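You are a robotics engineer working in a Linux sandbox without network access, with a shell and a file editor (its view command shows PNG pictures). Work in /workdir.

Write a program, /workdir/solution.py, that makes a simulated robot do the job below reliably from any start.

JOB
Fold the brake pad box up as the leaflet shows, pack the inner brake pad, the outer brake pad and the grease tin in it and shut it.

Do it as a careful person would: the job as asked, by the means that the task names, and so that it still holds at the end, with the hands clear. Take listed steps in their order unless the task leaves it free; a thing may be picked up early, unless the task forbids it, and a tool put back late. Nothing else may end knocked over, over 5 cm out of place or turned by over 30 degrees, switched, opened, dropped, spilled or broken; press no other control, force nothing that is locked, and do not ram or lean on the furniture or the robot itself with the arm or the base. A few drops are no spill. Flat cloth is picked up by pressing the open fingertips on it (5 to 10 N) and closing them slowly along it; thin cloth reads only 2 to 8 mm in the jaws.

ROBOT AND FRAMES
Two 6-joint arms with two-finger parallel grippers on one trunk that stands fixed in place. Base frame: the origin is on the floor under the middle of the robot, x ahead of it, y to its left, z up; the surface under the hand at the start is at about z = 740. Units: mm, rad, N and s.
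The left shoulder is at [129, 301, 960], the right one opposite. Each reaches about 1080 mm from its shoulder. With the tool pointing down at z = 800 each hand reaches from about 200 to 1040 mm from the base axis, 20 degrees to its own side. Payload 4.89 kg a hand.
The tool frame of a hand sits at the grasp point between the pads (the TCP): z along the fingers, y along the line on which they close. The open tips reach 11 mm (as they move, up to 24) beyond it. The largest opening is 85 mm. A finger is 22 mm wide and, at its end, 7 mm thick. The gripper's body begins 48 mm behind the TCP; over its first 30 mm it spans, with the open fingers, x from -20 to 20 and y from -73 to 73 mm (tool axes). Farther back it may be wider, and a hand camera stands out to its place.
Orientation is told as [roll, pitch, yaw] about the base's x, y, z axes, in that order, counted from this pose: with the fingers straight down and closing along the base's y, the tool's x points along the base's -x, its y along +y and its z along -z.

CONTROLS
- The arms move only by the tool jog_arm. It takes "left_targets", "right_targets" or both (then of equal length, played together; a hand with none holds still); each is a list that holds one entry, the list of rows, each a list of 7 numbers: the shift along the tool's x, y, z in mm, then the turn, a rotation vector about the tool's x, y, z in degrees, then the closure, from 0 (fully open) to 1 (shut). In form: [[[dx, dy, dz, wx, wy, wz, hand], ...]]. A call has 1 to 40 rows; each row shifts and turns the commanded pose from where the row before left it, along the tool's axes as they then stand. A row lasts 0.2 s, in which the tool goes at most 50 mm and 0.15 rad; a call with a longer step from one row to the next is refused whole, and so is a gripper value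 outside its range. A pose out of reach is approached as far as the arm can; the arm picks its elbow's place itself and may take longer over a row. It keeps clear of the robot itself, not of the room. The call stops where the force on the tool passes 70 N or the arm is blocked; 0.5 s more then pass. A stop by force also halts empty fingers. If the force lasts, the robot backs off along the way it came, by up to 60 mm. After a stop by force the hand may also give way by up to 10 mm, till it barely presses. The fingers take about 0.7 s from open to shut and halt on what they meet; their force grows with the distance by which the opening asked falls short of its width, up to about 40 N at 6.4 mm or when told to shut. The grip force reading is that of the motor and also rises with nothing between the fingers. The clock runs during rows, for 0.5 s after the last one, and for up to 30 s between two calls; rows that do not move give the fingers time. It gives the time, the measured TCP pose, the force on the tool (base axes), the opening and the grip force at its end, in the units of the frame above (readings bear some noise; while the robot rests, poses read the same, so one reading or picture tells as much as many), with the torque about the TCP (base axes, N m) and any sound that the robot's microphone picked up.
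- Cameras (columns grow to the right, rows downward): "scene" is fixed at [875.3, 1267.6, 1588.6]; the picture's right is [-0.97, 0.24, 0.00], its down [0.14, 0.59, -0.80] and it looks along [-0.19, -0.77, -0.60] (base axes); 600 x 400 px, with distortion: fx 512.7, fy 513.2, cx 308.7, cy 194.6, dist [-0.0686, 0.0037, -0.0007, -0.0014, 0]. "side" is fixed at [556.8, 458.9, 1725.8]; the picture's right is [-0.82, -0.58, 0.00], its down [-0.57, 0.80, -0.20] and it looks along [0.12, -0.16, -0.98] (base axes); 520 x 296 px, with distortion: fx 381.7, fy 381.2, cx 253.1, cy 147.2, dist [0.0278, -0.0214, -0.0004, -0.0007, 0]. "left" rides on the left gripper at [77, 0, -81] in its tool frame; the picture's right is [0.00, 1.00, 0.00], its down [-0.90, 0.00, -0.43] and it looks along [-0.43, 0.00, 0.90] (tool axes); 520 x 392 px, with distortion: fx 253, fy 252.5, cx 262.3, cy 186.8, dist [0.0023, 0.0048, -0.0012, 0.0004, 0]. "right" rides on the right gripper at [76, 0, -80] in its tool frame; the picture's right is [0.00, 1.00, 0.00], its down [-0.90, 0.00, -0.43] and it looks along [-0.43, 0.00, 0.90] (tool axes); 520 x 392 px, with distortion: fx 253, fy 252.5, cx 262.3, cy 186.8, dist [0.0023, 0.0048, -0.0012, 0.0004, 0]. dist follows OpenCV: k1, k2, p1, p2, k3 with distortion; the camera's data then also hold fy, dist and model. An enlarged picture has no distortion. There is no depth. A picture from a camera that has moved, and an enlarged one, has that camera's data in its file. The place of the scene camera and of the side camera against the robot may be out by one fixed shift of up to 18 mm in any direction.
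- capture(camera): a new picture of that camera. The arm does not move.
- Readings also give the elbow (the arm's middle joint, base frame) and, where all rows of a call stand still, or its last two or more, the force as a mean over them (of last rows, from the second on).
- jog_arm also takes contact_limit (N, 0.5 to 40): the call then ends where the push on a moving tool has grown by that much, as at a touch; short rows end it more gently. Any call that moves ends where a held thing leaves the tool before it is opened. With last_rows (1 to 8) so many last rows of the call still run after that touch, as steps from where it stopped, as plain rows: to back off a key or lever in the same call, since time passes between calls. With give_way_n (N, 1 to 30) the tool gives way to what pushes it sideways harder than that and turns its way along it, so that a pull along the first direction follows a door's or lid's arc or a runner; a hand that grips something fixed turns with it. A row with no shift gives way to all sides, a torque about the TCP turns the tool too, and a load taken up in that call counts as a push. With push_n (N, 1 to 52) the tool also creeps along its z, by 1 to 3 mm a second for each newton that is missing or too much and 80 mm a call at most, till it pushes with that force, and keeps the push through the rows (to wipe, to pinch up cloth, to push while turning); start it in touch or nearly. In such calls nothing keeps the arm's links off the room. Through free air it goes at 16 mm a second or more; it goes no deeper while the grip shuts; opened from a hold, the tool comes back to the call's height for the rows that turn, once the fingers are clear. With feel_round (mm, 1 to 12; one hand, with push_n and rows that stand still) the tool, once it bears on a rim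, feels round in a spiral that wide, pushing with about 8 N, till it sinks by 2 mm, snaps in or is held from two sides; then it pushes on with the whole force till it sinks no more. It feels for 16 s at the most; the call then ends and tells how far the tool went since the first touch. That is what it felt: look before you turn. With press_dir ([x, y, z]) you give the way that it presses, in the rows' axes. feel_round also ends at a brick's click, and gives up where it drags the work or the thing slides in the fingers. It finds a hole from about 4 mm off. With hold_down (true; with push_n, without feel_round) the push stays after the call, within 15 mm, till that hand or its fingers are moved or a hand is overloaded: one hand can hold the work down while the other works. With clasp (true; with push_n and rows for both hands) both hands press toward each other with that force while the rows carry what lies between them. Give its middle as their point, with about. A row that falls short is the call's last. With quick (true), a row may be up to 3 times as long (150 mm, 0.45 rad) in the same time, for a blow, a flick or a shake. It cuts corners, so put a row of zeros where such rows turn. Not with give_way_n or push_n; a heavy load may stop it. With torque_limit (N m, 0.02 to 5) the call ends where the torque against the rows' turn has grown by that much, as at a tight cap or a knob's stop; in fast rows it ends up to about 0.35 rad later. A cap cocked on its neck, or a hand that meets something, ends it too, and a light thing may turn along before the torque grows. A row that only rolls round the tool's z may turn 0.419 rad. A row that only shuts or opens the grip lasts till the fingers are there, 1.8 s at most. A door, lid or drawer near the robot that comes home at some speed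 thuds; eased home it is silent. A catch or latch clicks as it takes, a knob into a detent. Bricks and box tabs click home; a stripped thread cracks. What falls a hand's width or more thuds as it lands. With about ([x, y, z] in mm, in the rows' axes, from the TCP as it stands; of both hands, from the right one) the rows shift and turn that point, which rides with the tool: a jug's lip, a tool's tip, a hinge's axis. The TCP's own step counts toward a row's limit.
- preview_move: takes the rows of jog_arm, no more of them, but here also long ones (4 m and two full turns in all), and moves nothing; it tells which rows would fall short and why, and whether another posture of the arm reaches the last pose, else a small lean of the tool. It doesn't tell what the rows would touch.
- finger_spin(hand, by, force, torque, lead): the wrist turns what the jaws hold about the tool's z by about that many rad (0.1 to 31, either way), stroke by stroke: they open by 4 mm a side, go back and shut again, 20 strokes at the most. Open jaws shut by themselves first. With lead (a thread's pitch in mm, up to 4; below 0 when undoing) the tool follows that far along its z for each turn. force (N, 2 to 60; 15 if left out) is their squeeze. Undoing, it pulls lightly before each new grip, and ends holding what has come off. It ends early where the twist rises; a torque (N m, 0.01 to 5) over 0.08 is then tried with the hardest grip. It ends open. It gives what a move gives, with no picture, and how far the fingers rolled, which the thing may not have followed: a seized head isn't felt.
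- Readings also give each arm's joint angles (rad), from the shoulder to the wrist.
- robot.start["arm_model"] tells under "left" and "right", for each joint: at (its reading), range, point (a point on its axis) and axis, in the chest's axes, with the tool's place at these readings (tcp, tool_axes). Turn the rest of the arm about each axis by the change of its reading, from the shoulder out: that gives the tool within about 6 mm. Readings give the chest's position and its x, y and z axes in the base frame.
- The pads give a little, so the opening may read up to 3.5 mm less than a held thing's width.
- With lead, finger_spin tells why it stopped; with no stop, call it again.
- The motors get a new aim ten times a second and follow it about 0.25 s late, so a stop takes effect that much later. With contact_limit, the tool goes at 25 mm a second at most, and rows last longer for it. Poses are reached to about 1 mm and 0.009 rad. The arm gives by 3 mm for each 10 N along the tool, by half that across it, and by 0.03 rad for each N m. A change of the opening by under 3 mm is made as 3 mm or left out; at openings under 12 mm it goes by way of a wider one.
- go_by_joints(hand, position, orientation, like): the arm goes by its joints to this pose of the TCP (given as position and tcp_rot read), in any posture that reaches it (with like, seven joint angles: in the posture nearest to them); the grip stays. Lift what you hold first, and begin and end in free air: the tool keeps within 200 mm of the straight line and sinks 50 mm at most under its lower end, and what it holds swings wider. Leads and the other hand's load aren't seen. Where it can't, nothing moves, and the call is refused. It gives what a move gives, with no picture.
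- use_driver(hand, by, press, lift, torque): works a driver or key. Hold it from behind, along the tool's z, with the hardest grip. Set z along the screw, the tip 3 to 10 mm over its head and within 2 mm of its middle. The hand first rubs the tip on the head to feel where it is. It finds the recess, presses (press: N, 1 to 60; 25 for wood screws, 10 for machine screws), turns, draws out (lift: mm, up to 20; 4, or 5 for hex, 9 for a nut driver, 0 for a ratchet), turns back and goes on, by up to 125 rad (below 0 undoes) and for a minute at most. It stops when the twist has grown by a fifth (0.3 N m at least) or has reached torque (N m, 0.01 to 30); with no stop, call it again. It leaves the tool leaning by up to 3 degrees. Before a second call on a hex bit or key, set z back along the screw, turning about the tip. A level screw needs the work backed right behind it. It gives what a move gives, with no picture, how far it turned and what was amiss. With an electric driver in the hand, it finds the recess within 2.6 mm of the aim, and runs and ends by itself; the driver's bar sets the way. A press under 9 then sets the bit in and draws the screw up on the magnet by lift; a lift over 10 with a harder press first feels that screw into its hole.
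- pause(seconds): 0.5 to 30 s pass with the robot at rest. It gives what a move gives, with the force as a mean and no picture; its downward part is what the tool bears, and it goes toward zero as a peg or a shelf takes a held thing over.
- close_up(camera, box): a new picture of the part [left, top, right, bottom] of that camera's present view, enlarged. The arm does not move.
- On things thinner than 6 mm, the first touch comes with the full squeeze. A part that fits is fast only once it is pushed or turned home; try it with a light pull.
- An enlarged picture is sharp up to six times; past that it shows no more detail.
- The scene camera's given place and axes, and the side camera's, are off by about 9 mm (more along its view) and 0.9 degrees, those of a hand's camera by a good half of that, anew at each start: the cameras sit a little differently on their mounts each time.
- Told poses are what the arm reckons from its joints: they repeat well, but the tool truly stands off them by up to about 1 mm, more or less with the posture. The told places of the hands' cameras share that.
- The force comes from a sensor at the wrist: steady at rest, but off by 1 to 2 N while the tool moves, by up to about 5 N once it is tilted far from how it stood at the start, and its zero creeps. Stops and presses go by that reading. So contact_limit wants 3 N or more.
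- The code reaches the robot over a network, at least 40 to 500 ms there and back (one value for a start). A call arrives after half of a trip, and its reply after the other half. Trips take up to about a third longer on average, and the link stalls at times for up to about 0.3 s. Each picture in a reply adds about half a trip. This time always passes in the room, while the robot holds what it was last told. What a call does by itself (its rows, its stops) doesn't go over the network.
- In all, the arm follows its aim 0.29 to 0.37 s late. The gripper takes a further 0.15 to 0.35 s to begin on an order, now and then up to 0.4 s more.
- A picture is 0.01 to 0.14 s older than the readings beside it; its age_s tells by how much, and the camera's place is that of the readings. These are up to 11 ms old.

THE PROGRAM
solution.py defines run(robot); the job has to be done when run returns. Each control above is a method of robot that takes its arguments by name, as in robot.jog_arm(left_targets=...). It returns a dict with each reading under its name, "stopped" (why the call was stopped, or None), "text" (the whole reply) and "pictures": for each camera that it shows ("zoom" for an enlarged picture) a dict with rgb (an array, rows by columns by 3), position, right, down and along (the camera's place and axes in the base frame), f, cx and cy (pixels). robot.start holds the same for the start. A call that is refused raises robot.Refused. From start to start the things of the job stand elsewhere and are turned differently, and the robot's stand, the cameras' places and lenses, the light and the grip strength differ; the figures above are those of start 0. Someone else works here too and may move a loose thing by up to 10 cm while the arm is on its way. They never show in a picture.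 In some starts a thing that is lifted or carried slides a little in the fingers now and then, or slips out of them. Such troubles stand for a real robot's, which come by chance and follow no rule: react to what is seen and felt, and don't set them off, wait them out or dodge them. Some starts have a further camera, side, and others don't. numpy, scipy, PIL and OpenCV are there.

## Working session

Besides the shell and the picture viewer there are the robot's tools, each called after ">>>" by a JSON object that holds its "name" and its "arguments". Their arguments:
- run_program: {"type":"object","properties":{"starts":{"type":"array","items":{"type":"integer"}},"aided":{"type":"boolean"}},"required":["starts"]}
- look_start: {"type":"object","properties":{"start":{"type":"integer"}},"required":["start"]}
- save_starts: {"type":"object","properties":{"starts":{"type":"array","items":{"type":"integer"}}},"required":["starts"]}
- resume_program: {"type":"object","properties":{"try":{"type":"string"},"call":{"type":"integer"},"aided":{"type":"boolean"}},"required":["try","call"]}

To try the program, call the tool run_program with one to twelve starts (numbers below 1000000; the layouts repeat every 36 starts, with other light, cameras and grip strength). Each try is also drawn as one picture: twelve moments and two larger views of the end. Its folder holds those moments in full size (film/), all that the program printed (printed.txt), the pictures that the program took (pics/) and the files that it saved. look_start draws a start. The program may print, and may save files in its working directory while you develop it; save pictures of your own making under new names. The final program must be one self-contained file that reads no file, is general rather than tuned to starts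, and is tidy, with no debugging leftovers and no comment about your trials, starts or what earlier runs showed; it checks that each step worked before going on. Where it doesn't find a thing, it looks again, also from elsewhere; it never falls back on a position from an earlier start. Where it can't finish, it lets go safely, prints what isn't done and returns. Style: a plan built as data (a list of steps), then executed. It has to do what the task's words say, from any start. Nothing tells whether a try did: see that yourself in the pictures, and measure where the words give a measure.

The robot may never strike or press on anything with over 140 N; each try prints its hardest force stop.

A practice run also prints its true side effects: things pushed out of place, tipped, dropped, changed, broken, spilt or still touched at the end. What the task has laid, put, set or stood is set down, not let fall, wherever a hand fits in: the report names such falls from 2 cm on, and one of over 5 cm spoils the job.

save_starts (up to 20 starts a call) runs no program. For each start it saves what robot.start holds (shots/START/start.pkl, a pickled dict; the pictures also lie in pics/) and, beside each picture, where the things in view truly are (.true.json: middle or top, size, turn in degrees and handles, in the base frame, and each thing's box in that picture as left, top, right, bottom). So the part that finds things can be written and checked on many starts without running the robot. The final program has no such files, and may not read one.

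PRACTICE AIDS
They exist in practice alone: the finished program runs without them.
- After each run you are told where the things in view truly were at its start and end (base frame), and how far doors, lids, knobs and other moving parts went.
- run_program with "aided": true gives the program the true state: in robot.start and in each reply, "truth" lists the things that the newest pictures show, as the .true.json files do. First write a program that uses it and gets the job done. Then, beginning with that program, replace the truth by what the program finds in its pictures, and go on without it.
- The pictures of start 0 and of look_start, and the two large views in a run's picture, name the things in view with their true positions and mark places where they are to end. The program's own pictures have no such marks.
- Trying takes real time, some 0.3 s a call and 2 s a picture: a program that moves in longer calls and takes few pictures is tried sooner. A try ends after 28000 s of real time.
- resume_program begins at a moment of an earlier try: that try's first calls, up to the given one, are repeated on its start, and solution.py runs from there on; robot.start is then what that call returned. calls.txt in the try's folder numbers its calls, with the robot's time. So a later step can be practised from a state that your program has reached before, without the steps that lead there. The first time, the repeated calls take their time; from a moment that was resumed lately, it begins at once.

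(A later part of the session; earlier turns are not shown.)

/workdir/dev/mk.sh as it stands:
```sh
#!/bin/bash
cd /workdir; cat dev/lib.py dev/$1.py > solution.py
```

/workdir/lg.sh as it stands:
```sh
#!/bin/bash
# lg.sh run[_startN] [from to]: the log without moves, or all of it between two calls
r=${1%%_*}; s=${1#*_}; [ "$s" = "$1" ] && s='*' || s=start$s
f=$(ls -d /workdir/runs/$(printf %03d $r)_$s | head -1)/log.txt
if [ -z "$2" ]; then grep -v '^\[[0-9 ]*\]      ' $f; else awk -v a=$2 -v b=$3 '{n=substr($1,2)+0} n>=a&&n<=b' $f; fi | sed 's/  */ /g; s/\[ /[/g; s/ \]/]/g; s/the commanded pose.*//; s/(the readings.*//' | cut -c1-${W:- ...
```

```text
truly, at the start (base frame, mm): brake pad box middle [735.0, 261.0, 741.0], turned 114.0 degrees; inner brake pad middle [1042.0, 326.0, 749.0], turned 94.0 degrees; brake pad box inside top [734.0, 261.0, 743.0], turned 114.0 degrees; outer brake pad middle [716.0, 15.0, 749.0], turned -137.0 degrees; grease tin middle [658.0, -99.0, 749.0], turned 144.0 degrees; brake pad box right side middle [689.0, 365.0, 741.0], turned to 0.0 degrees (shut 90.0, open 0.0); brake pad box right back ear middle [602.0, 326.0, 741.0], turned to 0.0 degrees (shut 90.0, open 0.0); brake pad box right front ear middle [778.0, 404.0, 741.0], turned to -0.0 degrees (shut 90.0, open 0.0); brake pad box left lid wing middle [605.0, 90.0, 741.0], turned to 0.0 degrees (shut 90.0, open 0.0); brake pad box right lid wing middle [520.0, 278.0, 741.0], turned to 0.0 degrees (shut 90.0, open 0.0); brake pad box back wall middle [648.0, 222.0, 741.0], turned to -0.0 degrees (shut 90.0, open 0.0); brake pad box left back ear middle [694.0, 119.0, 741.0], turned to 0.0 degrees (shut 90.0, open 0.0); brake pad box front wall middle [823.0, 300.0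, 741.0], turned to -0.0 degrees (shut 90.0, open 0.0); brake pad box wall top middle [845.0, 310.0, 741.0], turned to -0.0 degrees (shut 90.0, open 0.0); brake pad box lid middle [565.0, 185.0, 741.0], turned to 0.0 degrees (shut 90.0, open 0.0); brake pad box inner wall middle [868.0, 320.0, 741.0], turned to 0.0 degrees (shut 90.0, open 0.0)
truly, at the end (base frame, mm): brake pad box middle [649.0, 101.0, 741.0], turned 110.0 degrees; inner brake pad middle [662.0, 53.0, 752.0], turned 20.0 degrees; brake pad box inside top [648.0, 100.0, 743.0], turned 110.0 degrees; outer brake pad middle [628.0, 146.0, 752.0], turned -160.0 degrees; grease tin middle [646.0, 101.0, 752.0], turned 135.0 degrees
truly, parts that move: brake pad box right side turns from 90 (shut) to 0 (open) degrees: 0 at the start, 0 to 161.1 on the way, 90.2 at the end; brake pad box right back ear turns from 90 (shut) to 0 (open) degrees: 0 at the start, -78.9 to 157.1 on the way, 89.4 at the end; brake pad box right front ear turns from 90 (shut) to 0 (open) degrees: -0 at the start, -78.9 to 155.4 on the way, 89.5 at the end; brake pad box left lid wing turns from 90 (shut) to 0 (open) degrees: 0 at the start, 0 to 172 on the way, 93.9 at the end; brake pad box right lid wing turns from 90 (shut) to 0 (open) degrees: 0 at the start, 0 to 172 on the way, 93.2 at the end; brake pad box back wall turns from 90 (shut) to 0 (open) degrees: -0 at the start, -0.3 to 90.6 on the way, 87.1 at the end; brake pad box left back ear turns from 90 (shut) to 0 (open) degrees: 0 at the start, -78.9 to 153.4 on the way, 89.4 at the end; brake pad box front wall turns from 90 (shut) to 0 (open) degrees: -0 at the start, -0.1 to 90.6 on the way, 89.3 at the end
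The box is folded, packed and shut.

start 87: the program ran to its end; ended at 1370 s after 560 calls; force stops 0; side effects: none; picture: runs/107_start87/film.png
truly, at the start (base frame, mm): brake pad box middle [668.0, 269.0, 741.0], turned 145.0 degrees; inner brake pad middle [912.0, 292.0, 749.0], turned -51.0 degrees; brake pad box inside top [667.0, 268.0, 743.0], turned 145.0 degrees; outer brake pad middle [1003.0, 392.0, 749.0], turned 23.0 degrees; grease tin middle [679.0, -12.0, 749.0], turned 9.0 degrees; brake pad box lid flap middle [511.0, 47.0, 741.0], turned to 0.0 degrees (shut 90.0, open 0.0); brake pad box left lid wing middle [643.0, 55.0, 741.0], turned to 0.0 degrees (shut 90.0, open 0.0); brake pad box lid middle [561.0, 117.0, 741.0], turned to 0.0 degrees (shut 90.0, open 0.0); brake pad box right front ear middle [632.0, 414.0, 741.0], turned to -0.0 degrees (shut 90.0, open 0.0); brake pad box right side middle [576.0, 334.0, 741.0], turned to 0.0 degrees (shut 90.0, open 0.0); brake pad box left back ear middle [705.0, 126.0, 741.0], turned to 0.0 degrees (shut 90.0, open 0.0); brake pad box right lid wing middle [475.0, 174.0, 741.0], turned to 0.0 degrees (shut 90.0, open 0.0); brake pad box back wall middle [613.0, 191.0, 741.0], turned to -0.0 degrees (shut 90.0, open 0.0); brake pad box right back ear middle [521.0, 256.0, 741.0], turned to 0.0 degrees (shut 90.0, open 0.0); brake pad box front wall middle [723.0, 347.0, 741.0], turned to -0.0 degrees (shut 90.0, open 0.0); brake pad box wall top middle [738.0, 367.0, 741.0], turned to -0.0 degrees (shut 90.0, open 0.0)
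truly, at the end (base frame, mm): brake pad box middle [560.0, 221.0, 741.0], turned -168.0 degrees; inner brake pad middle [609.0, 226.0, 752.0], turned -77.0 degrees; brake pad box inside top [560.0, 220.0, 743.0], turned -168.0 degrees; outer brake pad middle [513.0, 208.0, 752.0], turned 103.0 degrees; grease tin middle [560.0, 217.0, 752.0], turned 16.0 degrees; brake pad box wall top middle [545.0, 291.0, 785.0], turned to 88.6 degrees (shut 90.0, open 0.0); brake pad box front wall middle [544.0, 294.0, 763.0], turned to 89.3 degrees (shut 90.0, open 0.0); brake pad box lid flap middle [547.0, 283.0, 765.0], turned to 85.7 degrees (shut 90.0, open 0.0); brake pad box right side middle [471.0, 202.0, 763.0], turned to 90.8 degrees (shut 90.0, open 0.0); brake pad box right lid wing middle [477.0, 199.0, 767.0], turned to 93.6 degrees (shut 90.0, open 0.0); brake pad box lid middle [561.0, 214.0, 783.0], turned to 93.7 degrees (shut 90.0, open 0.0)
truly, parts that move: brake pad box lid flap turns from 90 (shut) to 0 (open) degrees: 0 at the start, 0 to 95.6 on the way, 85.7 at the end; brake pad box left lid wing turns from 90 (shut) to 0 (open) degrees: 0 at the start, 0 to 172 on the way, 93.3 at the end; brake pad box lid turns from 90 (shut) to 0 (open) degrees: 0 at the start, -0.2 to 93.7 on the way, 93.7 at the end; brake pad box right front ear turns from 90 (shut) to 0 (open) degrees: -0 at the start, -78.3 to 156.4 on the way, 89.6 at the end; brake pad box right side turns from 90 (shut) to 0 (open) degrees: 0 at the start, 0 to 160.6 on the way, 90.8 at the end; brake pad box left back ear turns from 90 (shut) to 0 (open) degrees: 0 at the start, -78.9 to 155.2 on the way, 89.4 at the end; brake pad box right lid wing turns from 90 (shut) to 0 (open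) degrees: 0 at the start, 0 to 172 on the way, 93.6 at the end; brake pad box back wall turns from 90 (shut) to 0 (open) degrees: -0 at the start, -0.4 to 90.6 on the way, 87.1 at the end
slide the blank within reach: the grease tin isn't in the jaws
pack the grease tin: the grease tin isn't seen in its place in the box
The box is folded, packed and shut.

start 88: the program ran to its end; ended at 1421 s after 554 calls; force stops 0; side effects: none; picture: runs/107_start88/film.png
truly, at the start (base frame, mm): brake pad box middle [695.0, 360.0, 741.0], turned -56.0 degrees; inner brake pad middle [991.0, 360.0, 749.0], turned -78.0 degrees; brake pad box inside top [697.0, 361.0, 743.0], turned -56.0 degrees; outer brake pad middle [868.0, 212.0, 749.0], turned 118.0 degrees; grease tin middle [602.0, 103.0, 749.0], turned -29.0 degrees; brake pad box left front ear middle [551.0, 399.0, 741.0], turned to -0.0 degrees (shut 90.0, open 0.0); brake pad box left side middle [632.0, 454.0, 741.0], turned to 0.0 degrees (shut 90.0, open 0.0); brake pad box right front ear middle [677.0, 212.0, 741.0], turned to -0.0 degrees (shut 90.0, open 0.0); brake pad box left back ear middle [711.0, 507.0, 741.0], turned to 0.0 degrees (shut 90.0, open 0.0); brake pad box wall top middle [595.0, 293.0, 741.0], turned to -0.0 degrees (shut 90.0, open 0.0); brake pad box front wall middle [616.0, 307.0, 741.0], turned to -0.0 degrees (shut 90.0, open 0.0); brake pad box inner wall middle [575.0, 279.0, 741.0], turned to 0.0 degrees (shut 90.0, open 0.0); box leaflet middle [927.0, 31.0, 873.0], turned -135.0 degrees
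truly, at the end (base frame, mm): brake pad box middle [565.0, 171.0, 741.0], turned -55.0 degrees; inner brake pad middle [542.0, 213.0, 752.0], turned -147.0 degrees; brake pad box inside top [567.0, 171.0, 743.0], turned -55.0 degrees; outer brake pad middle [598.0, 132.0, 752.0], turned 35.0 degrees; grease tin middle [569.0, 173.0, 752.0], turned -114.0 degrees; brake pad box left side middle [514.0, 246.0, 763.0], turned to 90.6 degrees (shut 90.0, open 0.0); brake pad box left lid wing middle [521.0, 243.0, 767.0], turned to 95.6 degrees (shut 90.0, open 0.0); brake pad box left back ear middle [586.0, 266.0, 763.0], turned to 89.4 degrees (shut 90.0, open 0.0); brake pad box left front ear middle [470.0, 183.0, 763.0], turned to 89.6 degrees (shut 90.0, open 0.0)
truly, parts that move: brake pad box left front ear turns from 90 (shut) to 0 (open) degrees: -0 at the start, -78.9 to 154.5 on the way, 89.6 at the end; brake pad box left side turns from 90 (shut) to 0 (open) degrees: 0 at the start, 0 to 161.1 on the way, 90.6 at the end; brake pad box right front ear turns from 90 (shut) to 0 (open) degrees: -0 at the start, -78.9 to 157 on the way, 89.6 at the end; brake pad box left back ear turns from 90 (shut) to 0 (open) degrees: 0 at the start, -78.9 to 155 on the way, 89.4 at the end; brake pad box wall top turns from 90 (shut) to 0 (open) degrees: -0 at the start, -0 to 98.8 on the way, 88.7 at the end; brake pad box front wall turns from 90 (shut) to 0 (open) degrees: -0 at the start, -0.1 to 90.4 on the way, 89.3 at the end; brake pad box inner wall turns from 90 (shut) to 0 (open) degrees: 0 at the start, 0 to 99.6 on the way, 90.4 at the end; brake pad box right side turns from 90 (shut) to 0 (open) degrees: 0 at the start, 0 to 161.2 on the way, 90.7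 at the end
pack the grease tin: the grease tin isn't in the jaws
The box is folded, packed and shut.

start 89: the program ran to its end; ended at 1424 s after 512 calls; force stops 0; side effects: none; picture: runs/107_start89/film.png
truly, at the start (base frame, mm): brake pad box middle [715.0, 361.0, 741.0], turned 144.0 degrees; inner brake pad middle [1007.0, 308.0, 749.0], turned 5.0 degrees; brake pad box inside top [714.0, 360.0, 743.0], turned 144.0 degrees; outer brake pad middle [778.0, 76.0, 749.0], turned 62.0 degrees; grease tin middle [641.0, -10.0, 749.0], turned -85.0 degrees; brake pad box right side middle [623.0, 427.0, 741.0], turned to 0.0 degrees (shut 90.0, open 0.0); brake pad box right back ear middle [568.0, 350.0, 741.0], turned to 0.0 degrees (shut 90.0, open 0.0); brake pad box right front ear middle [680.0, 507.0, 741.0], turned to -0.0 degrees (shut 90.0, open 0.0); brake pad box back wall middle [659.0, 283.0, 741.0], turned to -0.0 degrees (shut 90.0, open 0.0); brake pad box right lid wing middle [521.0, 268.0, 741.0], turned to 0.0 degrees (shut 90.0, open 0.0); brake pad box front wall middle [771.0, 439.0, 741.0], turned to -0.0 degrees (shut 90.0, open 0.0); brake pad box lid middle [607.0, 210.0, 741.0], turned to 0.0 degrees (shut 90.0, open 0.0); brake pad box wall top middle [786.0, 459.0, 741.0], turned to -0.0 degrees (shut 90.0, open 0.0); brake pad box lid flap middle [557.0, 140.0, 741.0], turned to 0.0 degrees (shut 90.0, open 0.0); brake pad box inner wall middle [800.0, 479.0, 741.0], turned to 0.0 degrees (shut 90.0, open 0.0); brake pad box left side middle [807.0, 295.0, 741.0], turned to 0.0 degrees (shut 90.0, open 0.0)
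truly, at the end (base frame, mm): brake pad box middle [604.0, 190.0, 741.0], turned 131.0 degrees; inner brake pad middle [634.0, 149.0, 752.0], turned 40.0 degrees; brake pad box inside top [602.0, 189.0, 743.0], turned 131.0 degrees; outer brake pad middle [569.0, 224.0, 752.0], turned 41.0 degrees; grease tin middle [600.0, 188.0, 752.0], turned -74.0 degrees; brake pad box right side middle [545.0, 259.0, 763.0], turned to 91.3 degrees (shut 90.0, open 0.0); brake pad box right lid wing middle [544.0, 253.0, 765.0], turned to 93.1 degrees (shut 90.0, open 0.0); brake pad box right back ear middle [507.0, 195.0, 762.0], turned to 89.4 degrees (shut 90.0, open 0.0); brake pad box right front ear middle [616.0, 285.0, 762.0], turned to 89.6 degrees (shut 90.0, open 0.0)
truly, parts that move: brake pad box right side turns from 90 (shut) to 0 (open) degrees: 0 at the start, 0 to 161 on the way, 91.3 at the end; brake pad box right back ear turns from 90 (shut) to 0 (open) degrees: 0 at the start, -78.9 to 155.9 on the way, 89.4 at the end; brake pad box right front ear turns from 90 (shut) to 0 (open) degrees: -0 at the start, -78.9 to 156.6 on the way, 89.6 at the end; brake pad box back wall turns from 90 (shut) to 0 (open) degrees: -0 at the start, -0.3 to 90.6 on the way, 87.3 at the end; brake pad box right lid wing turns from 90 (shut) to 0 (open) degrees: 0 at the start, 0 to 172 on the way, 93.1 at the end; brake pad box front wall turns from 90 (shut) to 0 (open) degrees: -0 at the start, -0.1 to 90.6 on the way, 89.3 at the end; brake pad box lid turns from 90 (shut) to 0 (open) degrees: 0 at the start, -0.2 to 95.2 on the way, 95.2 at the end; brake pad box wall top turns from 90 (shut) to 0 (open) degrees: -0 at the start, -0 to 99 on the way, 89.7 at the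 end
The box is folded, packed and shut.

start 90: the program ran to its end; ended at 1192 s after 488 calls; force stops 0; side effects: none; picture: runs/107_start90/film.png
truly, at the start (base frame, mm): brake pad box middle [682.0, 307.0, 741.0], turned 142.0 degrees; inner brake pad middle [919.0, 407.0, 749.0], turned -101.0 degrees; brake pad box inside top [681.0, 305.0, 743.0], turned 142.0 degrees; outer brake pad middle [864.0, 205.0, 749.0], turned 141.0 degrees; grease tin middle [803.0, 113.0, 749.0], turned -11.0 degrees; brake pad box right front ear middle [654.0, 453.0, 741.0], turned to -0.0 degrees (shut 90.0, open 0.0); brake pad box right side middle [593.0, 376.0, 741.0], turned to 0.0 degrees (shut 90.0, open 0.0); brake pad box left lid wing middle [646.0, 94.0, 741.0], turned to 0.0 degrees (shut 90.0, open 0.0); brake pad box right back ear middle [534.0, 302.0, 741.0], turned to 0.0 degrees (shut 90.0, open 0.0); brake pad box front wall middle [741.0, 382.0, 741.0], turned to -0.0 degrees (shut 90.0, open 0.0); brake pad box wall top middle [756.0, 401.0, 741.0], turned to -0.0 degrees (shut 90.0, open 0.0); brake pad box lid flap middle [514.0, 92.0, 741.0], turned to 0.0 degrees (shut 90.0, open 0.0); brake pad box inner wall middle [772.0, 421.0, 741.0], turned to 0.0 degrees (shut 90.0, open 0.0); box leaflet middle [927.0, 31.0, 873.0], turned -135.0 degrees; brake pad box back wall middle [623.0, 231.0, 741.0], turned to -0.0 degrees (shut 90.0, open 0.0); brake pad box lid middle [567.0, 160.0, 741.0], turned to 0.0 degrees (shut 90.0, open 0.0)
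truly, at the end (base frame, mm): brake pad box middle [592.0, 188.0, 741.0], turned 129.0 degrees; inner brake pad middle [621.0, 146.0, 752.0], turned -142.0 degrees; brake pad box inside top [591.0, 187.0, 743.0], turned 129.0 degrees; outer brake pad middle [561.0, 222.0, 752.0], turned -142.0 degrees; grease tin middle [590.0, 184.0, 752.0], turned -3.0 degrees; brake pad box right lid wing middle [535.0, 252.0, 768.0], turned to 93.7 degrees (shut 90.0, open 0.0); brake pad box right side middle [535.0, 259.0, 763.0], turned to 91.5 degrees (shut 90.0, open 0.0); brake pad box right back ear middle [495.0, 196.0, 762.0], turned to 89.4 degrees (shut 90.0, open 0.0); brake pad box right front ear middle [608.0, 282.0, 762.0], turned to 89.6 degrees (shut 90.0, open 0.0)
truly, parts that move: brake pad box right front ear turns from 90 (shut) to 0 (open) degrees: -0 at the start, -78.9 to 157.6 on the way, 89.6 at the end; brake pad box right side turns from 90 (shut) to 0 (open) degrees: 0 at the start, 0 to 161 on the way, 91.5 at the end; brake pad box left lid wing turns from 90 (shut) to 0 (open) degrees: 0 at the start, 0 to 172 on the way, 93.9 at the end; brake pad box right back ear turns from 90 (shut) to 0 (open) degrees: 0 at the start, -78.9 to 157.5 on the way, 89.4 at the end; brake pad box front wall turns from 90 (shut) to 0 (open) degrees: -0 at the start, -0.1 to 90.6 on the way, 89.3 at the end; brake pad box wall top turns from 90 (shut) to 0 (open) degrees: -0 at the start, -0 to 99.1 on the way, 88.8 at the end; brake pad box lid flap turns from 90 (shut) to 0 (open) degrees: 0 at the start, 0 to 95.9 on the way, 86.3 at the end; brake pad box inner wall turns from 90 (shut) to 0 (open) degrees: 0 at the start, 0 to 102.6 on the way, 90.2 at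 the end
The box is folded, packed and shut.

start 91: the program ran to its end; ended at 1241 s after 472 calls; force stops 0; side effects: none; picture: runs/107_start91/film.png
truly, at the start (base frame, mm): brake pad box middle [687.0, 287.0, 741.0], turned 150.0 degrees; inner brake pad middle [1021.0, 310.0, 749.0], turned 23.0 degrees; brake pad box inside top [686.0, 286.0, 743.0], turned 150.0 degrees; outer brake pad middle [902.0, 201.0, 749.0], turned 71.0 degrees; grease tin middle [815.0, 119.0, 749.0], turned 3.0 degrees; brake pad box right side middle [589.0, 344.0, 741.0], turned to 0.0 degrees (shut 90.0, open 0.0); brake pad box right front ear middle [638.0, 429.0, 741.0], turned to -0.0 degrees (shut 90.0, open 0.0); brake pad box lid flap middle [550.0, 52.0, 741.0], turned to 0.0 degrees (shut 90.0, open 0.0); brake pad box right back ear middle [541.0, 262.0, 741.0], turned to 0.0 degrees (shut 90.0, open 0.0); brake pad box left lid wing middle [681.0, 72.0, 741.0], turned to 0.0 degrees (shut 90.0, open 0.0); brake pad box lid middle [593.0, 126.0, 741.0], turned to 0.0 degrees (shut 90.0, open 0.0); brake pad box front wall middle [735.0, 370.0, 741.0], turned to -0.0 degrees (shut 90.0, open 0.0); brake pad box wall top middle [747.0, 392.0, 741.0], turned to -0.0 degrees (shut 90.0, open 0.0); brake pad box right lid wing middle [502.0, 176.0, 741.0], turned to 0.0 degrees (shut 90.0, open 0.0); brake pad box inner wall middle [760.0, 413.0, 741.0], turned to 0.0 degrees (shut 90.0, open 0.0); brake pad box back wall middle [638.0, 205.0, 741.0], turned to -0.0 degrees (shut 90.0, open 0.0)
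truly, at the end (base frame, mm): brake pad box middle [561.0, 188.0, 741.0], turned 152.0 degrees; inner brake pad middle [603.0, 163.0, 752.0], turned 62.0 degrees; brake pad box inside top [560.0, 186.0, 743.0], turned 152.0 degrees; outer brake pad middle [516.0, 207.0, 752.0], turned 62.0 degrees; grease tin middle [559.0, 185.0, 752.0], turned 5.0 degrees; brake pad box right front ear middle [538.0, 280.0, 763.0], turned to 89.6 degrees (shut 90.0, open 0.0); brake pad box right side middle [481.0, 231.0, 763.0], turned to 90.9 degrees (shut 90.0, open 0.0); brake pad box right lid wing middle [483.0, 224.0, 765.0], turned to 94.3 degrees (shut 90.0, open 0.0); brake pad box wall top middle [595.0, 250.0, 785.0], turned to 88.8 degrees (shut 90.0, open 0.0); brake pad box front wall middle [596.0, 253.0, 763.0], turned to 89.3 degrees (shut 90.0, open 0.0)
truly, parts that move: brake pad box right side turns from 90 (shut) to 0 (open) degrees: 0 at the start, 0 to 161.1 on the way, 90.9 at the end; brake pad box right front ear turns from 90 (shut) to 0 (open) degrees: -0 at the start, -78.9 to 158.2 on the way, 89.6 at the end; brake pad box lid flap turns from 90 (shut) to 0 (open) degrees: 0 at the start, 0 to 95.3 on the way, 84.2 at the end; brake pad box right back ear turns from 90 (shut) to 0 (open) degrees: 0 at the start, -78.9 to 158.4 on the way, 89.4 at the end; brake pad box left lid wing turns from 90 (shut) to 0 (open) degrees: 0 at the start, 0 to 172 on the way, 93.9 at the end; brake pad box lid turns from 90 (shut) to 0 (open) degrees: 0 at the start, -0.2 to 95.3 on the way, 95.3 at the end; brake pad box front wall turns from 90 (shut) to 0 (open) degrees: -0 at the start, -0.1 to 90.7 on the way, 89.3 at the end; brake pad box wall top turns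 from 90 (shut) to 0 (open) degrees: -0 at the start, -0 to 99 on the way, 88.8 at the end
The box is folded, packed and shut.

start 92: the program ran to its end; ended at 1458 s after 547 calls; force stops 0; side effects: none; picture: runs/107_start92/film.png
truly, at the start (base frame, mm): brake pad box middle [605.0, 320.0, 741.0], turned -78.0 degrees; inner brake pad middle [931.0, 350.0, 749.0], turned -68.0 degrees; brake pad box inside top [607.0, 321.0, 743.0], turned -78.0 degrees; outer brake pad middle [726.0, 108.0, 749.0], turned -31.0 degrees; grease tin middle [649.0, 58.0, 749.0], turned 142.0 degrees; brake pad box left side middle [582.0, 431.0, 741.0], turned to 0.0 degrees (shut 90.0, open 0.0); brake pad box left back ear middle [675.0, 451.0, 741.0], turned to 0.0 degrees (shut 90.0, open 0.0); brake pad box left front ear middle [486.0, 410.0, 741.0], turned to -0.0 degrees (shut 90.0, open 0.0); box leaflet middle [927.0, 31.0, 873.0], turned -135.0 degrees; brake pad box back wall middle [699.0, 341.0, 741.0], turned to -0.0 degrees (shut 90.0, open 0.0); brake pad box left lid wing middle [769.0, 461.0, 741.0], turned to 0.0 degrees (shut 90.0, open 0.0); brake pad box front wall middle [512.0, 300.0, 741.0], turned to -0.0 degrees (shut 90.0, open 0.0); brake pad box wall top middle [488.0, 295.0, 741.0], turned to -0.0 degrees (shut 90.0, open 0.0); brake pad box right side middle [629.0, 210.0, 741.0], turned to 0.0 degrees (shut 90.0, open 0.0); brake pad box right front ear middle [534.0, 189.0, 741.0], turned to -0.0 degrees (shut 90.0, open 0.0); brake pad box inner wall middle [464.0, 290.0, 741.0], turned to 0.0 degrees (shut 90.0, open 0.0)
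truly, at the end (base frame, mm): brake pad box middle [505.0, 112.0, 741.0], turned -74.0 degrees; inner brake pad middle [495.0, 159.0, 752.0], turned 17.0 degrees; brake pad box inside top [507.0, 113.0, 743.0], turned -74.0 degrees; outer brake pad middle [523.0, 64.0, 752.0], turned 16.0 degrees; grease tin middle [507.0, 112.0, 752.0], turned 133.0 degrees; brake pad box left side middle [481.0, 200.0, 763.0], turned to 91.5 degrees (shut 90.0, open 0.0); brake pad box left lid wing middle [486.0, 196.0, 767.0], turned to 94.2 degrees (shut 90.0, open 0.0)
truly, parts that move: brake pad box left side turns from 90 (shut) to 0 (open) degrees: 0 at the start, 0 to 161 on the way, 91.5 at the end; brake pad box left back ear turns from 90 (shut) to 0 (open) degrees: 0 at the start, -78.9 to 156.2 on the way, 89.4 at the end; brake pad box left front ear turns from 90 (shut) to 0 (open) degrees: -0 at the start, -78.9 to 154.2 on the way, 89.6 at the end; brake pad box back wall turns from 90 (shut) to 0 (open) degrees: -0 at the start, -0.3 to 90.6 on the way, 87.2 at the end; brake pad box left lid wing turns from 90 (shut) to 0 (open) degrees: 0 at the start, 0 to 172 on the way, 94.2 at the end; brake pad box front wall turns from 90 (shut) to 0 (open) degrees: -0 at the start, -0.1 to 90.7 on the way, 89.3 at the end; brake pad box wall top turns from 90 (shut) to 0 (open) degrees: -0 at the start, -0 to 99 on the way, 88.4 at the end; brake pad box right side turns from 90 (shut) to 0 (open) degrees: 0 at the start, 0 to 160.8 on the way, 91.2 at the end
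slide the blank within reach: the grease tin isn't in the jaws
slide the blank within reach: stopped in row 4 (left hand): the held thing left the tool; the commanded pose is now the measured one
The box is folded, packed and shut.

start 93: the program ran to its end; ended at 1352 s after 524 calls; force stops 0; side effects: none; picture: runs/107_start93/film.png
truly, at the start (base frame, mm): brake pad box middle [781.0, 398.0, 741.0], turned -20.0 degrees; inner brake pad middle [1004.0, 342.0, 749.0], turned -13.0 degrees; brake pad box inside top [782.0, 399.0, 743.0], turned -20.0 degrees; outer brake pad middle [782.0, 158.0, 749.0], turned 161.0 degrees; grease tin middle [591.0, -3.0, 749.0], turned 23.0 degrees; brake pad box left side middle [675.0, 437.0, 741.0], turned to 0.0 degrees (shut 90.0, open 0.0); brake pad box left back ear middle [709.0, 526.0, 741.0], turned to 0.0 degrees (shut 90.0, open 0.0); brake pad box left front ear middle [641.0, 346.0, 741.0], turned to -0.0 degrees (shut 90.0, open 0.0); box leaflet middle [891.0, 6.0, 873.0], turned -135.0 degrees; brake pad box left lid wing middle [750.0, 611.0, 741.0], turned to 0.0 degrees (shut 90.0, open 0.0); brake pad box inner wall middle [730.0, 262.0, 741.0], turned to 0.0 degrees (shut 90.0, open 0.0); brake pad box back wall middle [815.0, 488.0, 741.0], turned to -0.0 degrees (shut 90.0, open 0.0); brake pad box front wall middle [748.0, 308.0, 741.0], turned to -0.0 degrees (shut 90.0, open 0.0); brake pad box wall top middle [739.0, 285.0, 741.0], turned to -0.0 degrees (shut 90.0, open 0.0); brake pad box lid middle [846.0, 572.0, 741.0], turned to 0.0 degrees (shut 90.0, open 0.0)
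truly, at the end (base frame, mm): brake pad box middle [596.0, 157.0, 741.0], turned -25.0 degrees; inner brake pad middle [554.0, 181.0, 752.0], turned 66.0 degrees; brake pad box inside top [597.0, 159.0, 743.0], turned -25.0 degrees; outer brake pad middle [643.0, 141.0, 752.0], turned -115.0 degrees; grease tin middle [600.0, 162.0, 752.0], turned 29.0 degrees; brake pad box left back ear middle [565.0, 250.0, 762.0], turned to 89.4 degrees (shut 90.0, open 0.0); brake pad box left lid wing middle [520.0, 198.0, 766.0], turned to 93.8 degrees (shut 90.0, open 0.0); brake pad box left side middle [513.0, 195.0, 763.0], turned to 91.2 degrees (shut 90.0, open 0.0)
truly, parts that move: brake pad box left side turns from 90 (shut) to 0 (open) degrees: 0 at the start, 0 to 160.3 on the way, 91.2 at the end; brake pad box left back ear turns from 90 (shut) to 0 (open) degrees: 0 at the start, -77.3 to 157.9 on the way, 89.4 at the end; brake pad box left front ear turns from 90 (shut) to 0 (open) degrees: -0 at the start, -77.4 to 156.4 on the way, 89.6 at the end; brake pad box left lid wing turns from 90 (shut) to 0 (open) degrees: 0 at the start, 0 to 172 on the way, 93.8 at the end; brake pad box inner wall turns from 90 (shut) to 0 (open) degrees: 0 at the start, 0 to 99.7 on the way, 90.9 at the end; brake pad box back wall turns from 90 (shut) to 0 (open) degrees: -0 at the start, -0.3 to 90.6 on the way, 87.2 at the end; brake pad box front wall turns from 90 (shut) to 0 (open) degrees: -0 at the start, -0.1 to 90.6 on the way, 89.3 at the end; brake pad box wall top turns from 90 (shut) to 0 (open) degrees: -0 at the start, -0 to 99.1 on the way, 88.2 at the end
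The box is folded, packed and shut.

start 94: the program ran to its end; ended at 1213 s after 467 calls; force stops 0; side effects: none; picture: runs/107_start94/film.png
truly, at the start (base frame, mm): brake pad box middle [742.0, -148.0, 741.0], turned 107.0 degrees; inner brake pad middle [949.0, -303.0, 749.0], turned 90.0 degrees; brake pad box inside top [740.0, -148.0, 743.0], turned 107.0 degrees; outer brake pad middle [660.0, -350.0, 749.0], turned -53.0 degrees; grease tin middle [517.0, -377.0, 749.0], turned 151.0 degrees; brake pad box right side middle [709.0, -39.0, 741.0], turned to 0.0 degrees (shut 90.0, open 0.0); brake pad box right back ear middle [618.0, -67.0, 741.0], turned to 0.0 degrees (shut 90.0, open 0.0); brake pad box right front ear middle [803.0, -11.0, 741.0], turned to -0.0 degrees (shut 90.0, open 0.0); brake pad box right lid wing middle [531.0, -103.0, 741.0], turned to 0.0 degrees (shut 90.0, open 0.0); brake pad box back wall middle [650.0, -175.0, 741.0], turned to -0.0 degrees (shut 90.0, open 0.0); brake pad box left lid wing middle [590.0, -300.0, 741.0], turned to 0.0 degrees (shut 90.0, open 0.0); brake pad box lid middle [563.0, -201.0, 741.0], turned to 0.0 degrees (shut 90.0, open 0.0); brake pad box front wall middle [833.0, -120.0, 741.0], turned to -0.0 degrees (shut 90.0, open 0.0); brake pad box lid flap middle [481.0, -225.0, 741.0], turned to 0.0 degrees (shut 90.0, open 0.0); brake pad box wall top middle [857.0, -113.0, 741.0], turned to -0.0 degrees (shut 90.0, open 0.0); brake pad box inner wall middle [881.0, -106.0, 741.0], turned to 0.0 degrees (shut 90.0, open 0.0)
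truly, at the end (base frame, mm): brake pad box middle [625.0, -103.0, 741.0], turned 110.0 degrees; inner brake pad middle [639.0, -147.0, 752.0], turned 21.0 degrees; brake pad box inside top [623.0, -103.0, 743.0], turned 110.0 degrees; outer brake pad middle [603.0, -60.0, 752.0], turned 20.0 degrees; grease tin middle [620.0, -105.0, 752.0], turned 141.0 degrees; brake pad box left back ear middle [581.0, -190.0, 762.0], turned to 89.4 degrees (shut 90.0, open 0.0)
truly, parts that move: brake pad box right side turns from 90 (shut) to 0 (open) degrees: 0 at the start, 0 to 160.9 on the way, 91.2 at the end; brake pad box right back ear turns from 90 (shut) to 0 (open) degrees: 0 at the start, -78.9 to 156.1 on the way, 89.4 at the end; brake pad box right front ear turns from 90 (shut) to 0 (open) degrees: -0 at the start, -78.9 to 157.3 on the way, 89.6 at the end; brake pad box right lid wing turns from 90 (shut) to 0 (open) degrees: 0 at the start, 0 to 172 on the way, 93.2 at the end; brake pad box back wall turns from 90 (shut) to 0 (open) degrees: -0 at the start, -0.3 to 90.6 on the way, 87.3 at the end; brake pad box left lid wing turns from 90 (shut) to 0 (open) degrees: 0 at the start, 0 to 172 on the way, 95.2 at the end; brake pad box lid turns from 90 (shut) to 0 (open) degrees: 0 at the start, -0.2 to 95.1 on the way, 95.1 at the end; brake pad box front wall turns from 90 (shut) to 0 (open) degrees: -0 at the start, -0.1 to 90.6 on the way, 89.3 at the end
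The box is folded, packed and shut.
```

```bash
cd /workdir; grep -E 'FAIL|gap|\[' tmp/fuzz144.out tmp/fuzz180.out | head -40; wc -l src/*.py; cat mk.sh; ps aux | grep -c fuzz
```

```text
   152 src/a_base.py
   115 src/b_box.py
   305 src/c_see.py
   206 src/d_folds.py
   516 src/e_plan.py
   103 src/f_arms.py
   669 src/g_job.py
   127 src/z_dev.py
  2193 total
#!/bin/bash
# mk.sh final | mk.sh [stop_step] [run_dir step]
cd /workdir
if [ "$1" = final ]; then cat src/[a-g]_*.py > solution.py; exit; fi
python - "$@" <<'PY'
import sys,glob,pickle
s=''.join(open(f).read() for f in sorted(glob.glob('src/[a-g]_*.py')))+open('src/z_dev.py').read()
x=''
if len(sys.argv)>1 and sys.argv[1]!='-': x+=f'_STOP = {sys.argv[1]}\n'
if len(sys.argv)>3:
    rr=sys.argv[2].split("_"); d=glob.glob(f"runs/{int(rr[0]):03d}_"+("start"+rr[1] if rr[1:] else "*"))[0]; a=sys.argv[3]; st=pickle.load(open(f'{d}/cap{int(a[1:]):03d}.pkl','rb'))['state'] if a[0]=='c' else pickle.load(open(f'{d}/state{int(a):02d}.pkl','rb')); x+=f'_RESUME = {st!r}\n'; print(d,'call',st['n'])
open('solution.py','w').write(s.replace('#@@\n',x))
PY
python -c "import solution"
3grep: tmp/fuzz180.out: No such file or directory
```

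```bash
cd /workdir; ./lg.sh 107_87 | tail -60
```

```text
[178 436] ===== 6 fold in the left ears
[185 452] see share 0.99 moved 0.9 box [551.9 216.7] 191.8 err [1.1 0.1] -0.2 | ls=97/95 lfe=-44/-45 lbe=-44/-45 rs=93/94 rfe=-44/-44 rbe=-44/-44
[203 506] see share 1.00 moved 2.2 box [554. 217.2] 191.8 err [0.2 0.7] -0.2 | ls=95/92 lfe=91/86 lbe=88/86 rs=93/94 rfe=-44/-44 rbe=-44/-44
[203 506] ===== 7 fold in the right ears
[211 526] see share 1.00 moved 0.4 box [554.1 216.9] 191.8 err [0.1 1.1] -0.2 | ls=95/92 lfe=91/86 lbe=88/86 rs=93/94 rfe=-44/-44 rbe=-44/-44
[227 578] see share 0.99 moved 0.3 box [554.3 216.8] 191.7 err [-0. 1.3] -0.3 | ls=95/92 lfe=91/86 lbe=88/86 rs=95/92 rfe=87/87 rbe=87/86
[227 578] ===== 8 fold up the front wall and roll it over the ears
[235 600] see share 1.00 moved 0.7 box [553.9 216.4] 191.8 err [0.4 1.6] -0.2 | ls=95/92 lfe=91/86 lbe=88/86 rs=95/92 rfe=87/87 rbe=87/86
[267 669] SOUND heard: click, click
[280 695] see share 0.98 moved 1.7 box [553.8 217.6] 192.0 err [1.4 1.1] 0.0 | fw=90/89 wt=90/89 iw=90/90 ls=95/91 lfe=91/90? lbe=88/86 rs=95/92 rfe=87/90? rbe=87/86
[280 695] ===== 9 fold the lid's left wing
[288 708] see share 0.98 moved 1.1 box [554.5 217.8] 191.8 err [0.7 1.] -0.2 | fw=90/89? wt=90/89 iw=90/90? ls=95/91 lfe=91/90 lbe=88/86 rs=95/92 rfe=87/90? rbe=87/86
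[312 778] see share 0.95 moved 3.5 box [553.1 219.3] 192.5 err [1.2 1.4] 0.5 | fw=90/89 wt=90/89 iw=90/90 ls=95/91 lfe=91/90? lbe=88/86 lw=95/93 rs=95/91 rfe=87/90? rbe=87/86
[312 778] ===== 10 fold the lid's right wing
[321 798] see share 1.00 moved 1.4 box [554.2 219.5] 192.3 err [0.1 1.5] 0.3 | fw=90/89? wt=90/89? iw=90/90 ls=95/91 lfe=91/90 lbe=88/86 lw=95/93 rs=95/91 rfe=87/90? rbe=87/86
[344 861] see share 1.00 moved 1.1 box [555. 219.3] 192.5 err [0.1 0.7] -0.5 | fw=90/89 wt=90/89 iw=90/90 ls=95/91 lfe=91/90? lbe=88/86 lw=95/93? rs=95/91 rfe=87/90 rbe=87/86 rw=96/94
[344 861] ===== 11 fold the lid's flap
[351 877] see share 0.99 moved 0.6 box [555.1 219.8] 192.6 err [-0.1 0.2] -0.4 | fw=90/89? wt=90/89 iw=90/90 ls=95/91 lfe=91/90? lbe=88/86 lw=95/93 rs=95/91 rfe=87/90? rbe=87/86 rw=96/94
[369 923] see share 1.00 moved 1.6 box [556.3 219.8] 192.3 err [0.8 0.1] 0.3 | fw=90/89? wt=90/89 iw=90/90? flap=50/50 ls=95/91 lfe=91/90? lbe=88/86 lw=95/93 rs=95/91 rfe=87/90? rbe=87/86 rw=96/94
[369 923] ===== 12 crease the lid
[377 939] see share 1.00 moved 1.2 box [557.2 219.4] 192.2 err [-0.1 0.6] 0.2 | fw=90/89 wt=90/89 iw=90/90 flap=50/50? ls=95/91 lfe=91/90 lbe=88/86 lw=95/93? rs=95/91 rfe=87/90 rbe=87/86 rw=96/94?
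[396 987] see share 1.00 moved 1.5 box [558.5 220.] 192.2 err [0.7 0.9] 0.2 | fw=90/89? wt=90/89 iw=90/90 lid=19/19 flap=50/50 ls=95/91 lfe=91/90? lbe=88/86 lw=95/93 rs=95/91 rfe=87/90? rbe=87/86 rw=96/94
[396 987] ===== 13 raise the back wall
[403 1002] see share 1.00 moved 0.7 box [559.1 219.6] 192.2 err [0.2 1.4] 0.2 | fw=90/89 wt=90/89 iw=90/90 lid=19/19 flap=50/50? ls=95/91 lfe=91/90 lbe=88/86 lw=95/93? rs=95/91 rfe=87/90 rbe=87/86 rw=96/94?
[417 1044] see share 1.00 moved 1.9 box [559.4 221.2] 192.2 err [0.5 -0.4] 0.2 | fw=90/89? wt=90/89 iw=90/90 bw=27/31 lid=27/22 flap=50/50 ls=95/91 lfe=91/90? lbe=88/86 lw=95/93 rs=95/91 rfe=87/90? rbe=87/86 rw=96/94
[417 1044] ===== 14 make sure of room for shutting
[417 1044] ===== 15 pack the inner brake pad
[419 1047] sight_thing [910.8 291.1 740.] 127.0 score 0.85 from [911.8 291.1 740.] 130.0
[420 1047] label ('inner brake pad', np.float32(0.55671763))
[420 1047] thing inner brake pad [910.8 291.1 740.] 127.0 err [-1.2 -0.9] -2.0
[429 1072] see share 1.00 moved 3.3 box [560.3 218.1] 192.2 err [0.3 2.9] 0.2 | fw=90/89 wt=90/89 iw=90/90 bw=27/31 lid=27/22 flap=50/50? ls=95/91 lfe=91/90 lbe=88/86 lw=95/93 rs=95/91? rfe=87/90 rbe=87/86 rw=96/94?
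[437 1089] sight_thing [607.8 223.5 743.] -75.8 score 0.86 from [608.8 225.5 743.] -77.8
[437 1089] ===== 16 pack the outer brake pad
[440 1095] sight_thing [1001.8 392.1 740.] 24.0 score 0.87 from [1001.8 390.1 740.] 20.0
[441 1095] label ('outer brake pad', np.float32(0.6413059))
[441 1095] thing outer brake pad [1001.8 392.1 740.] 24.0 err [-1.2 0.1] 1.0
[441 1095] slide ['left'] 9 [1001.8 392.1] 24 -> [956.8 392.1] 24
[450 1116] sight_thing [958.8 392.1 740.] 22.0 score 0.87 from [959.8 392.1 740.] 20.0
[451 1116] label ('outer brake pad', np.float32(0.63402706))
[451 1116] thing outer brake pad [958.8 392.1 740.] 22.0 err [-0.2 0.1] -1.0
[460 1140] see share 1.00 moved 1.8 box [561. 219.3] 192.1 err [-0.6 1.9] 0.1 | fw=90/89 wt=90/89 iw=90/90 bw=27/31 lid=27/22 flap=50/50 ls=95/91 lfe=91/90 lbe=88/86 lw=95/93 rs=95/91? rfe=87/90 rbe=87/86? rw=96/94?
[468 1158] sight_thing [514.7 206.1 743.] -77.9 score 0.84 from [513.7 206.1 743.] -77.9
[468 1158] ===== 17 pack the grease tin
[471 1166] sight_thing [679.8 -153.9 740.] 0.0 score 0.85 from [680.8 -155.9 740.] 0.0
[471 1166] thing grease tin [679.8 -153.9 740.] 0.0 err [-0.2 0.1] -23.0
[480 1193] see share 1.00 moved 1.2 box [560.6 218.3] 192.1 err [0. 2.8] 0.1 | fw=90/89 wt=90/89 iw=90/90 bw=27/30 lid=27/22 flap=50/50? ls=95/91? lfe=91/90 lbe=88/86 lw=95/93? rs=95/91 rfe=87/90 rbe=87/86 rw=96/94
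[488 1210] sight_thing [561.2 211.3 743.] -167.9 score 0.36 from [561.2 215.3 743.] -167.9
[488 1210] TROUBLE the grease tin isn't seen in its place in the box ['run', 'carry_out', 'carry_out', 'do', '<lambda>', 'pack']
[492 1217] see share 0.99 moved 1.7 box [559.5 219.4] 192.2 err [0.8 1.4] 0.2 | fw=90/89 wt=90/89 iw=90/90 bw=27/30 lid=27/22 flap=50/50 ls=95/91 lfe=91/90 lbe=88/86 lw=95/93 rs=95/91? rfe=87/90? rbe=87/86? rw=96/94
[506 1237] sight_thing [560.8 212.1 743.] 0.0 score 0.63 from [560.8 213.1 743.] 0.0
[506 1237] thing grease tin [560.8 212.1 743.] 0.0 err [-0.2 -3.9] -4.0
[520 1258] sight_thing [561.8 211.1 743.] 0.0 score 0.66 from [560.8 213.1 743.] 0.0
[520 1258] thing grease tin [561.8 211.1 743.] 0.0 err [0.8 -4.9] -4.0
[529 1282] see share 0.99 moved 1.3 box [560.3 220.3] 192.1 err [-0.1 0.7] 0.1 | fw=90/89 wt=90/89 iw=90/90 bw=27/30 lid=27/22 flap=50/50 ls=95/91 lfe=91/90? lbe=88/86 lw=95/93 rs=95/91 rfe=87/90? rbe=87/86 rw=96/94?
[537 1299] sight_thing [560.9 215.4 743.] -167.9 score 0.61 from [560.9 217.4 743.] -167.9
[537 1299] ===== 18 shut the lid and tuck in its flap
[540 1305] see share 0.99 moved 1.3 box [559.9 219.2] 192.0 err [0.5 1.8] 0.0 | fw=90/89 wt=90/89 iw=90/90 bw=27/30 lid=27/22 flap=50/50 ls=95/91 lfe=91/90? lbe=88/86 lw=95/93 rs=95/91? rfe=87/90? rbe=87/86 rw=96/94
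[547 1320] see share 1.00 moved 2.3 box [559.8 221.4] 192.0 err [0.1 -0.4] -0.0 | fw=90/89 wt=90/89 iw=90/90 bw=27/30 lid=27/22 flap=50/50 ls=95/91 lfe=91/90? lbe=88/86? lw=95/93 rs=95/91 rfe=87/90? rbe=87/86 rw=96/94
[559 1364] see share 0.98 moved 1.3 box [560.1 220.4] 192.2 err [0. 0.6] 0.2 | fw=90/89? wt=90/89 iw=90/90 bw=87/87 lid=91/94 flap=85/86 ls=95/91 lfe=91/90? lbe=88/89 lw=95/93 rs=95/91 rfe=87/90? rbe=87/89 rw=96/94
[560 1370] END cpu 84
```

```bash
cd /workdir; ls runs/107_start87/pics | awk 'NR%1==0' | grep -E '^(48[5-9]|49[0-9]|50[0-9])' | head -40; ls runs/107_start87 | head -20; cat tmp/fuzz144.out | tail -20; ps aux | grep fuzz
```

```text
489_right.json
489_right.png
492_left.json
492_left.png
493_zoom.json
493_zoom.png
503_left.json
503_left.png
504_zoom.json
504_zoom.png
calls.txt
cap001.pkl
cap002.pkl
cap003.pkl
cap004.pkl
cap007.pkl
cap009.pkl
cap011.pkl
cap014.pkl
cap016.pkl
cap018.pkl
cap020.pkl
cap021.pkl
cap023.pkl
cap032.pkl
cap034.pkl
cap037.pkl
cap040.pkl
cap042.pkl
cap044.pkl
agent    17272  0.0  0.1   5412  4248 ?        S    06:37   0:00 /bin/bash tmp/two.sh fuzz g
agent    17276  0.0  0.0   5412  2084 ?        S    06:37   0:00 /bin/bash tmp/two.sh fuzz g
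agent    17716  0.0  0.0   4320  2684 ?        S    06:55   0:00 grep fuzz
```

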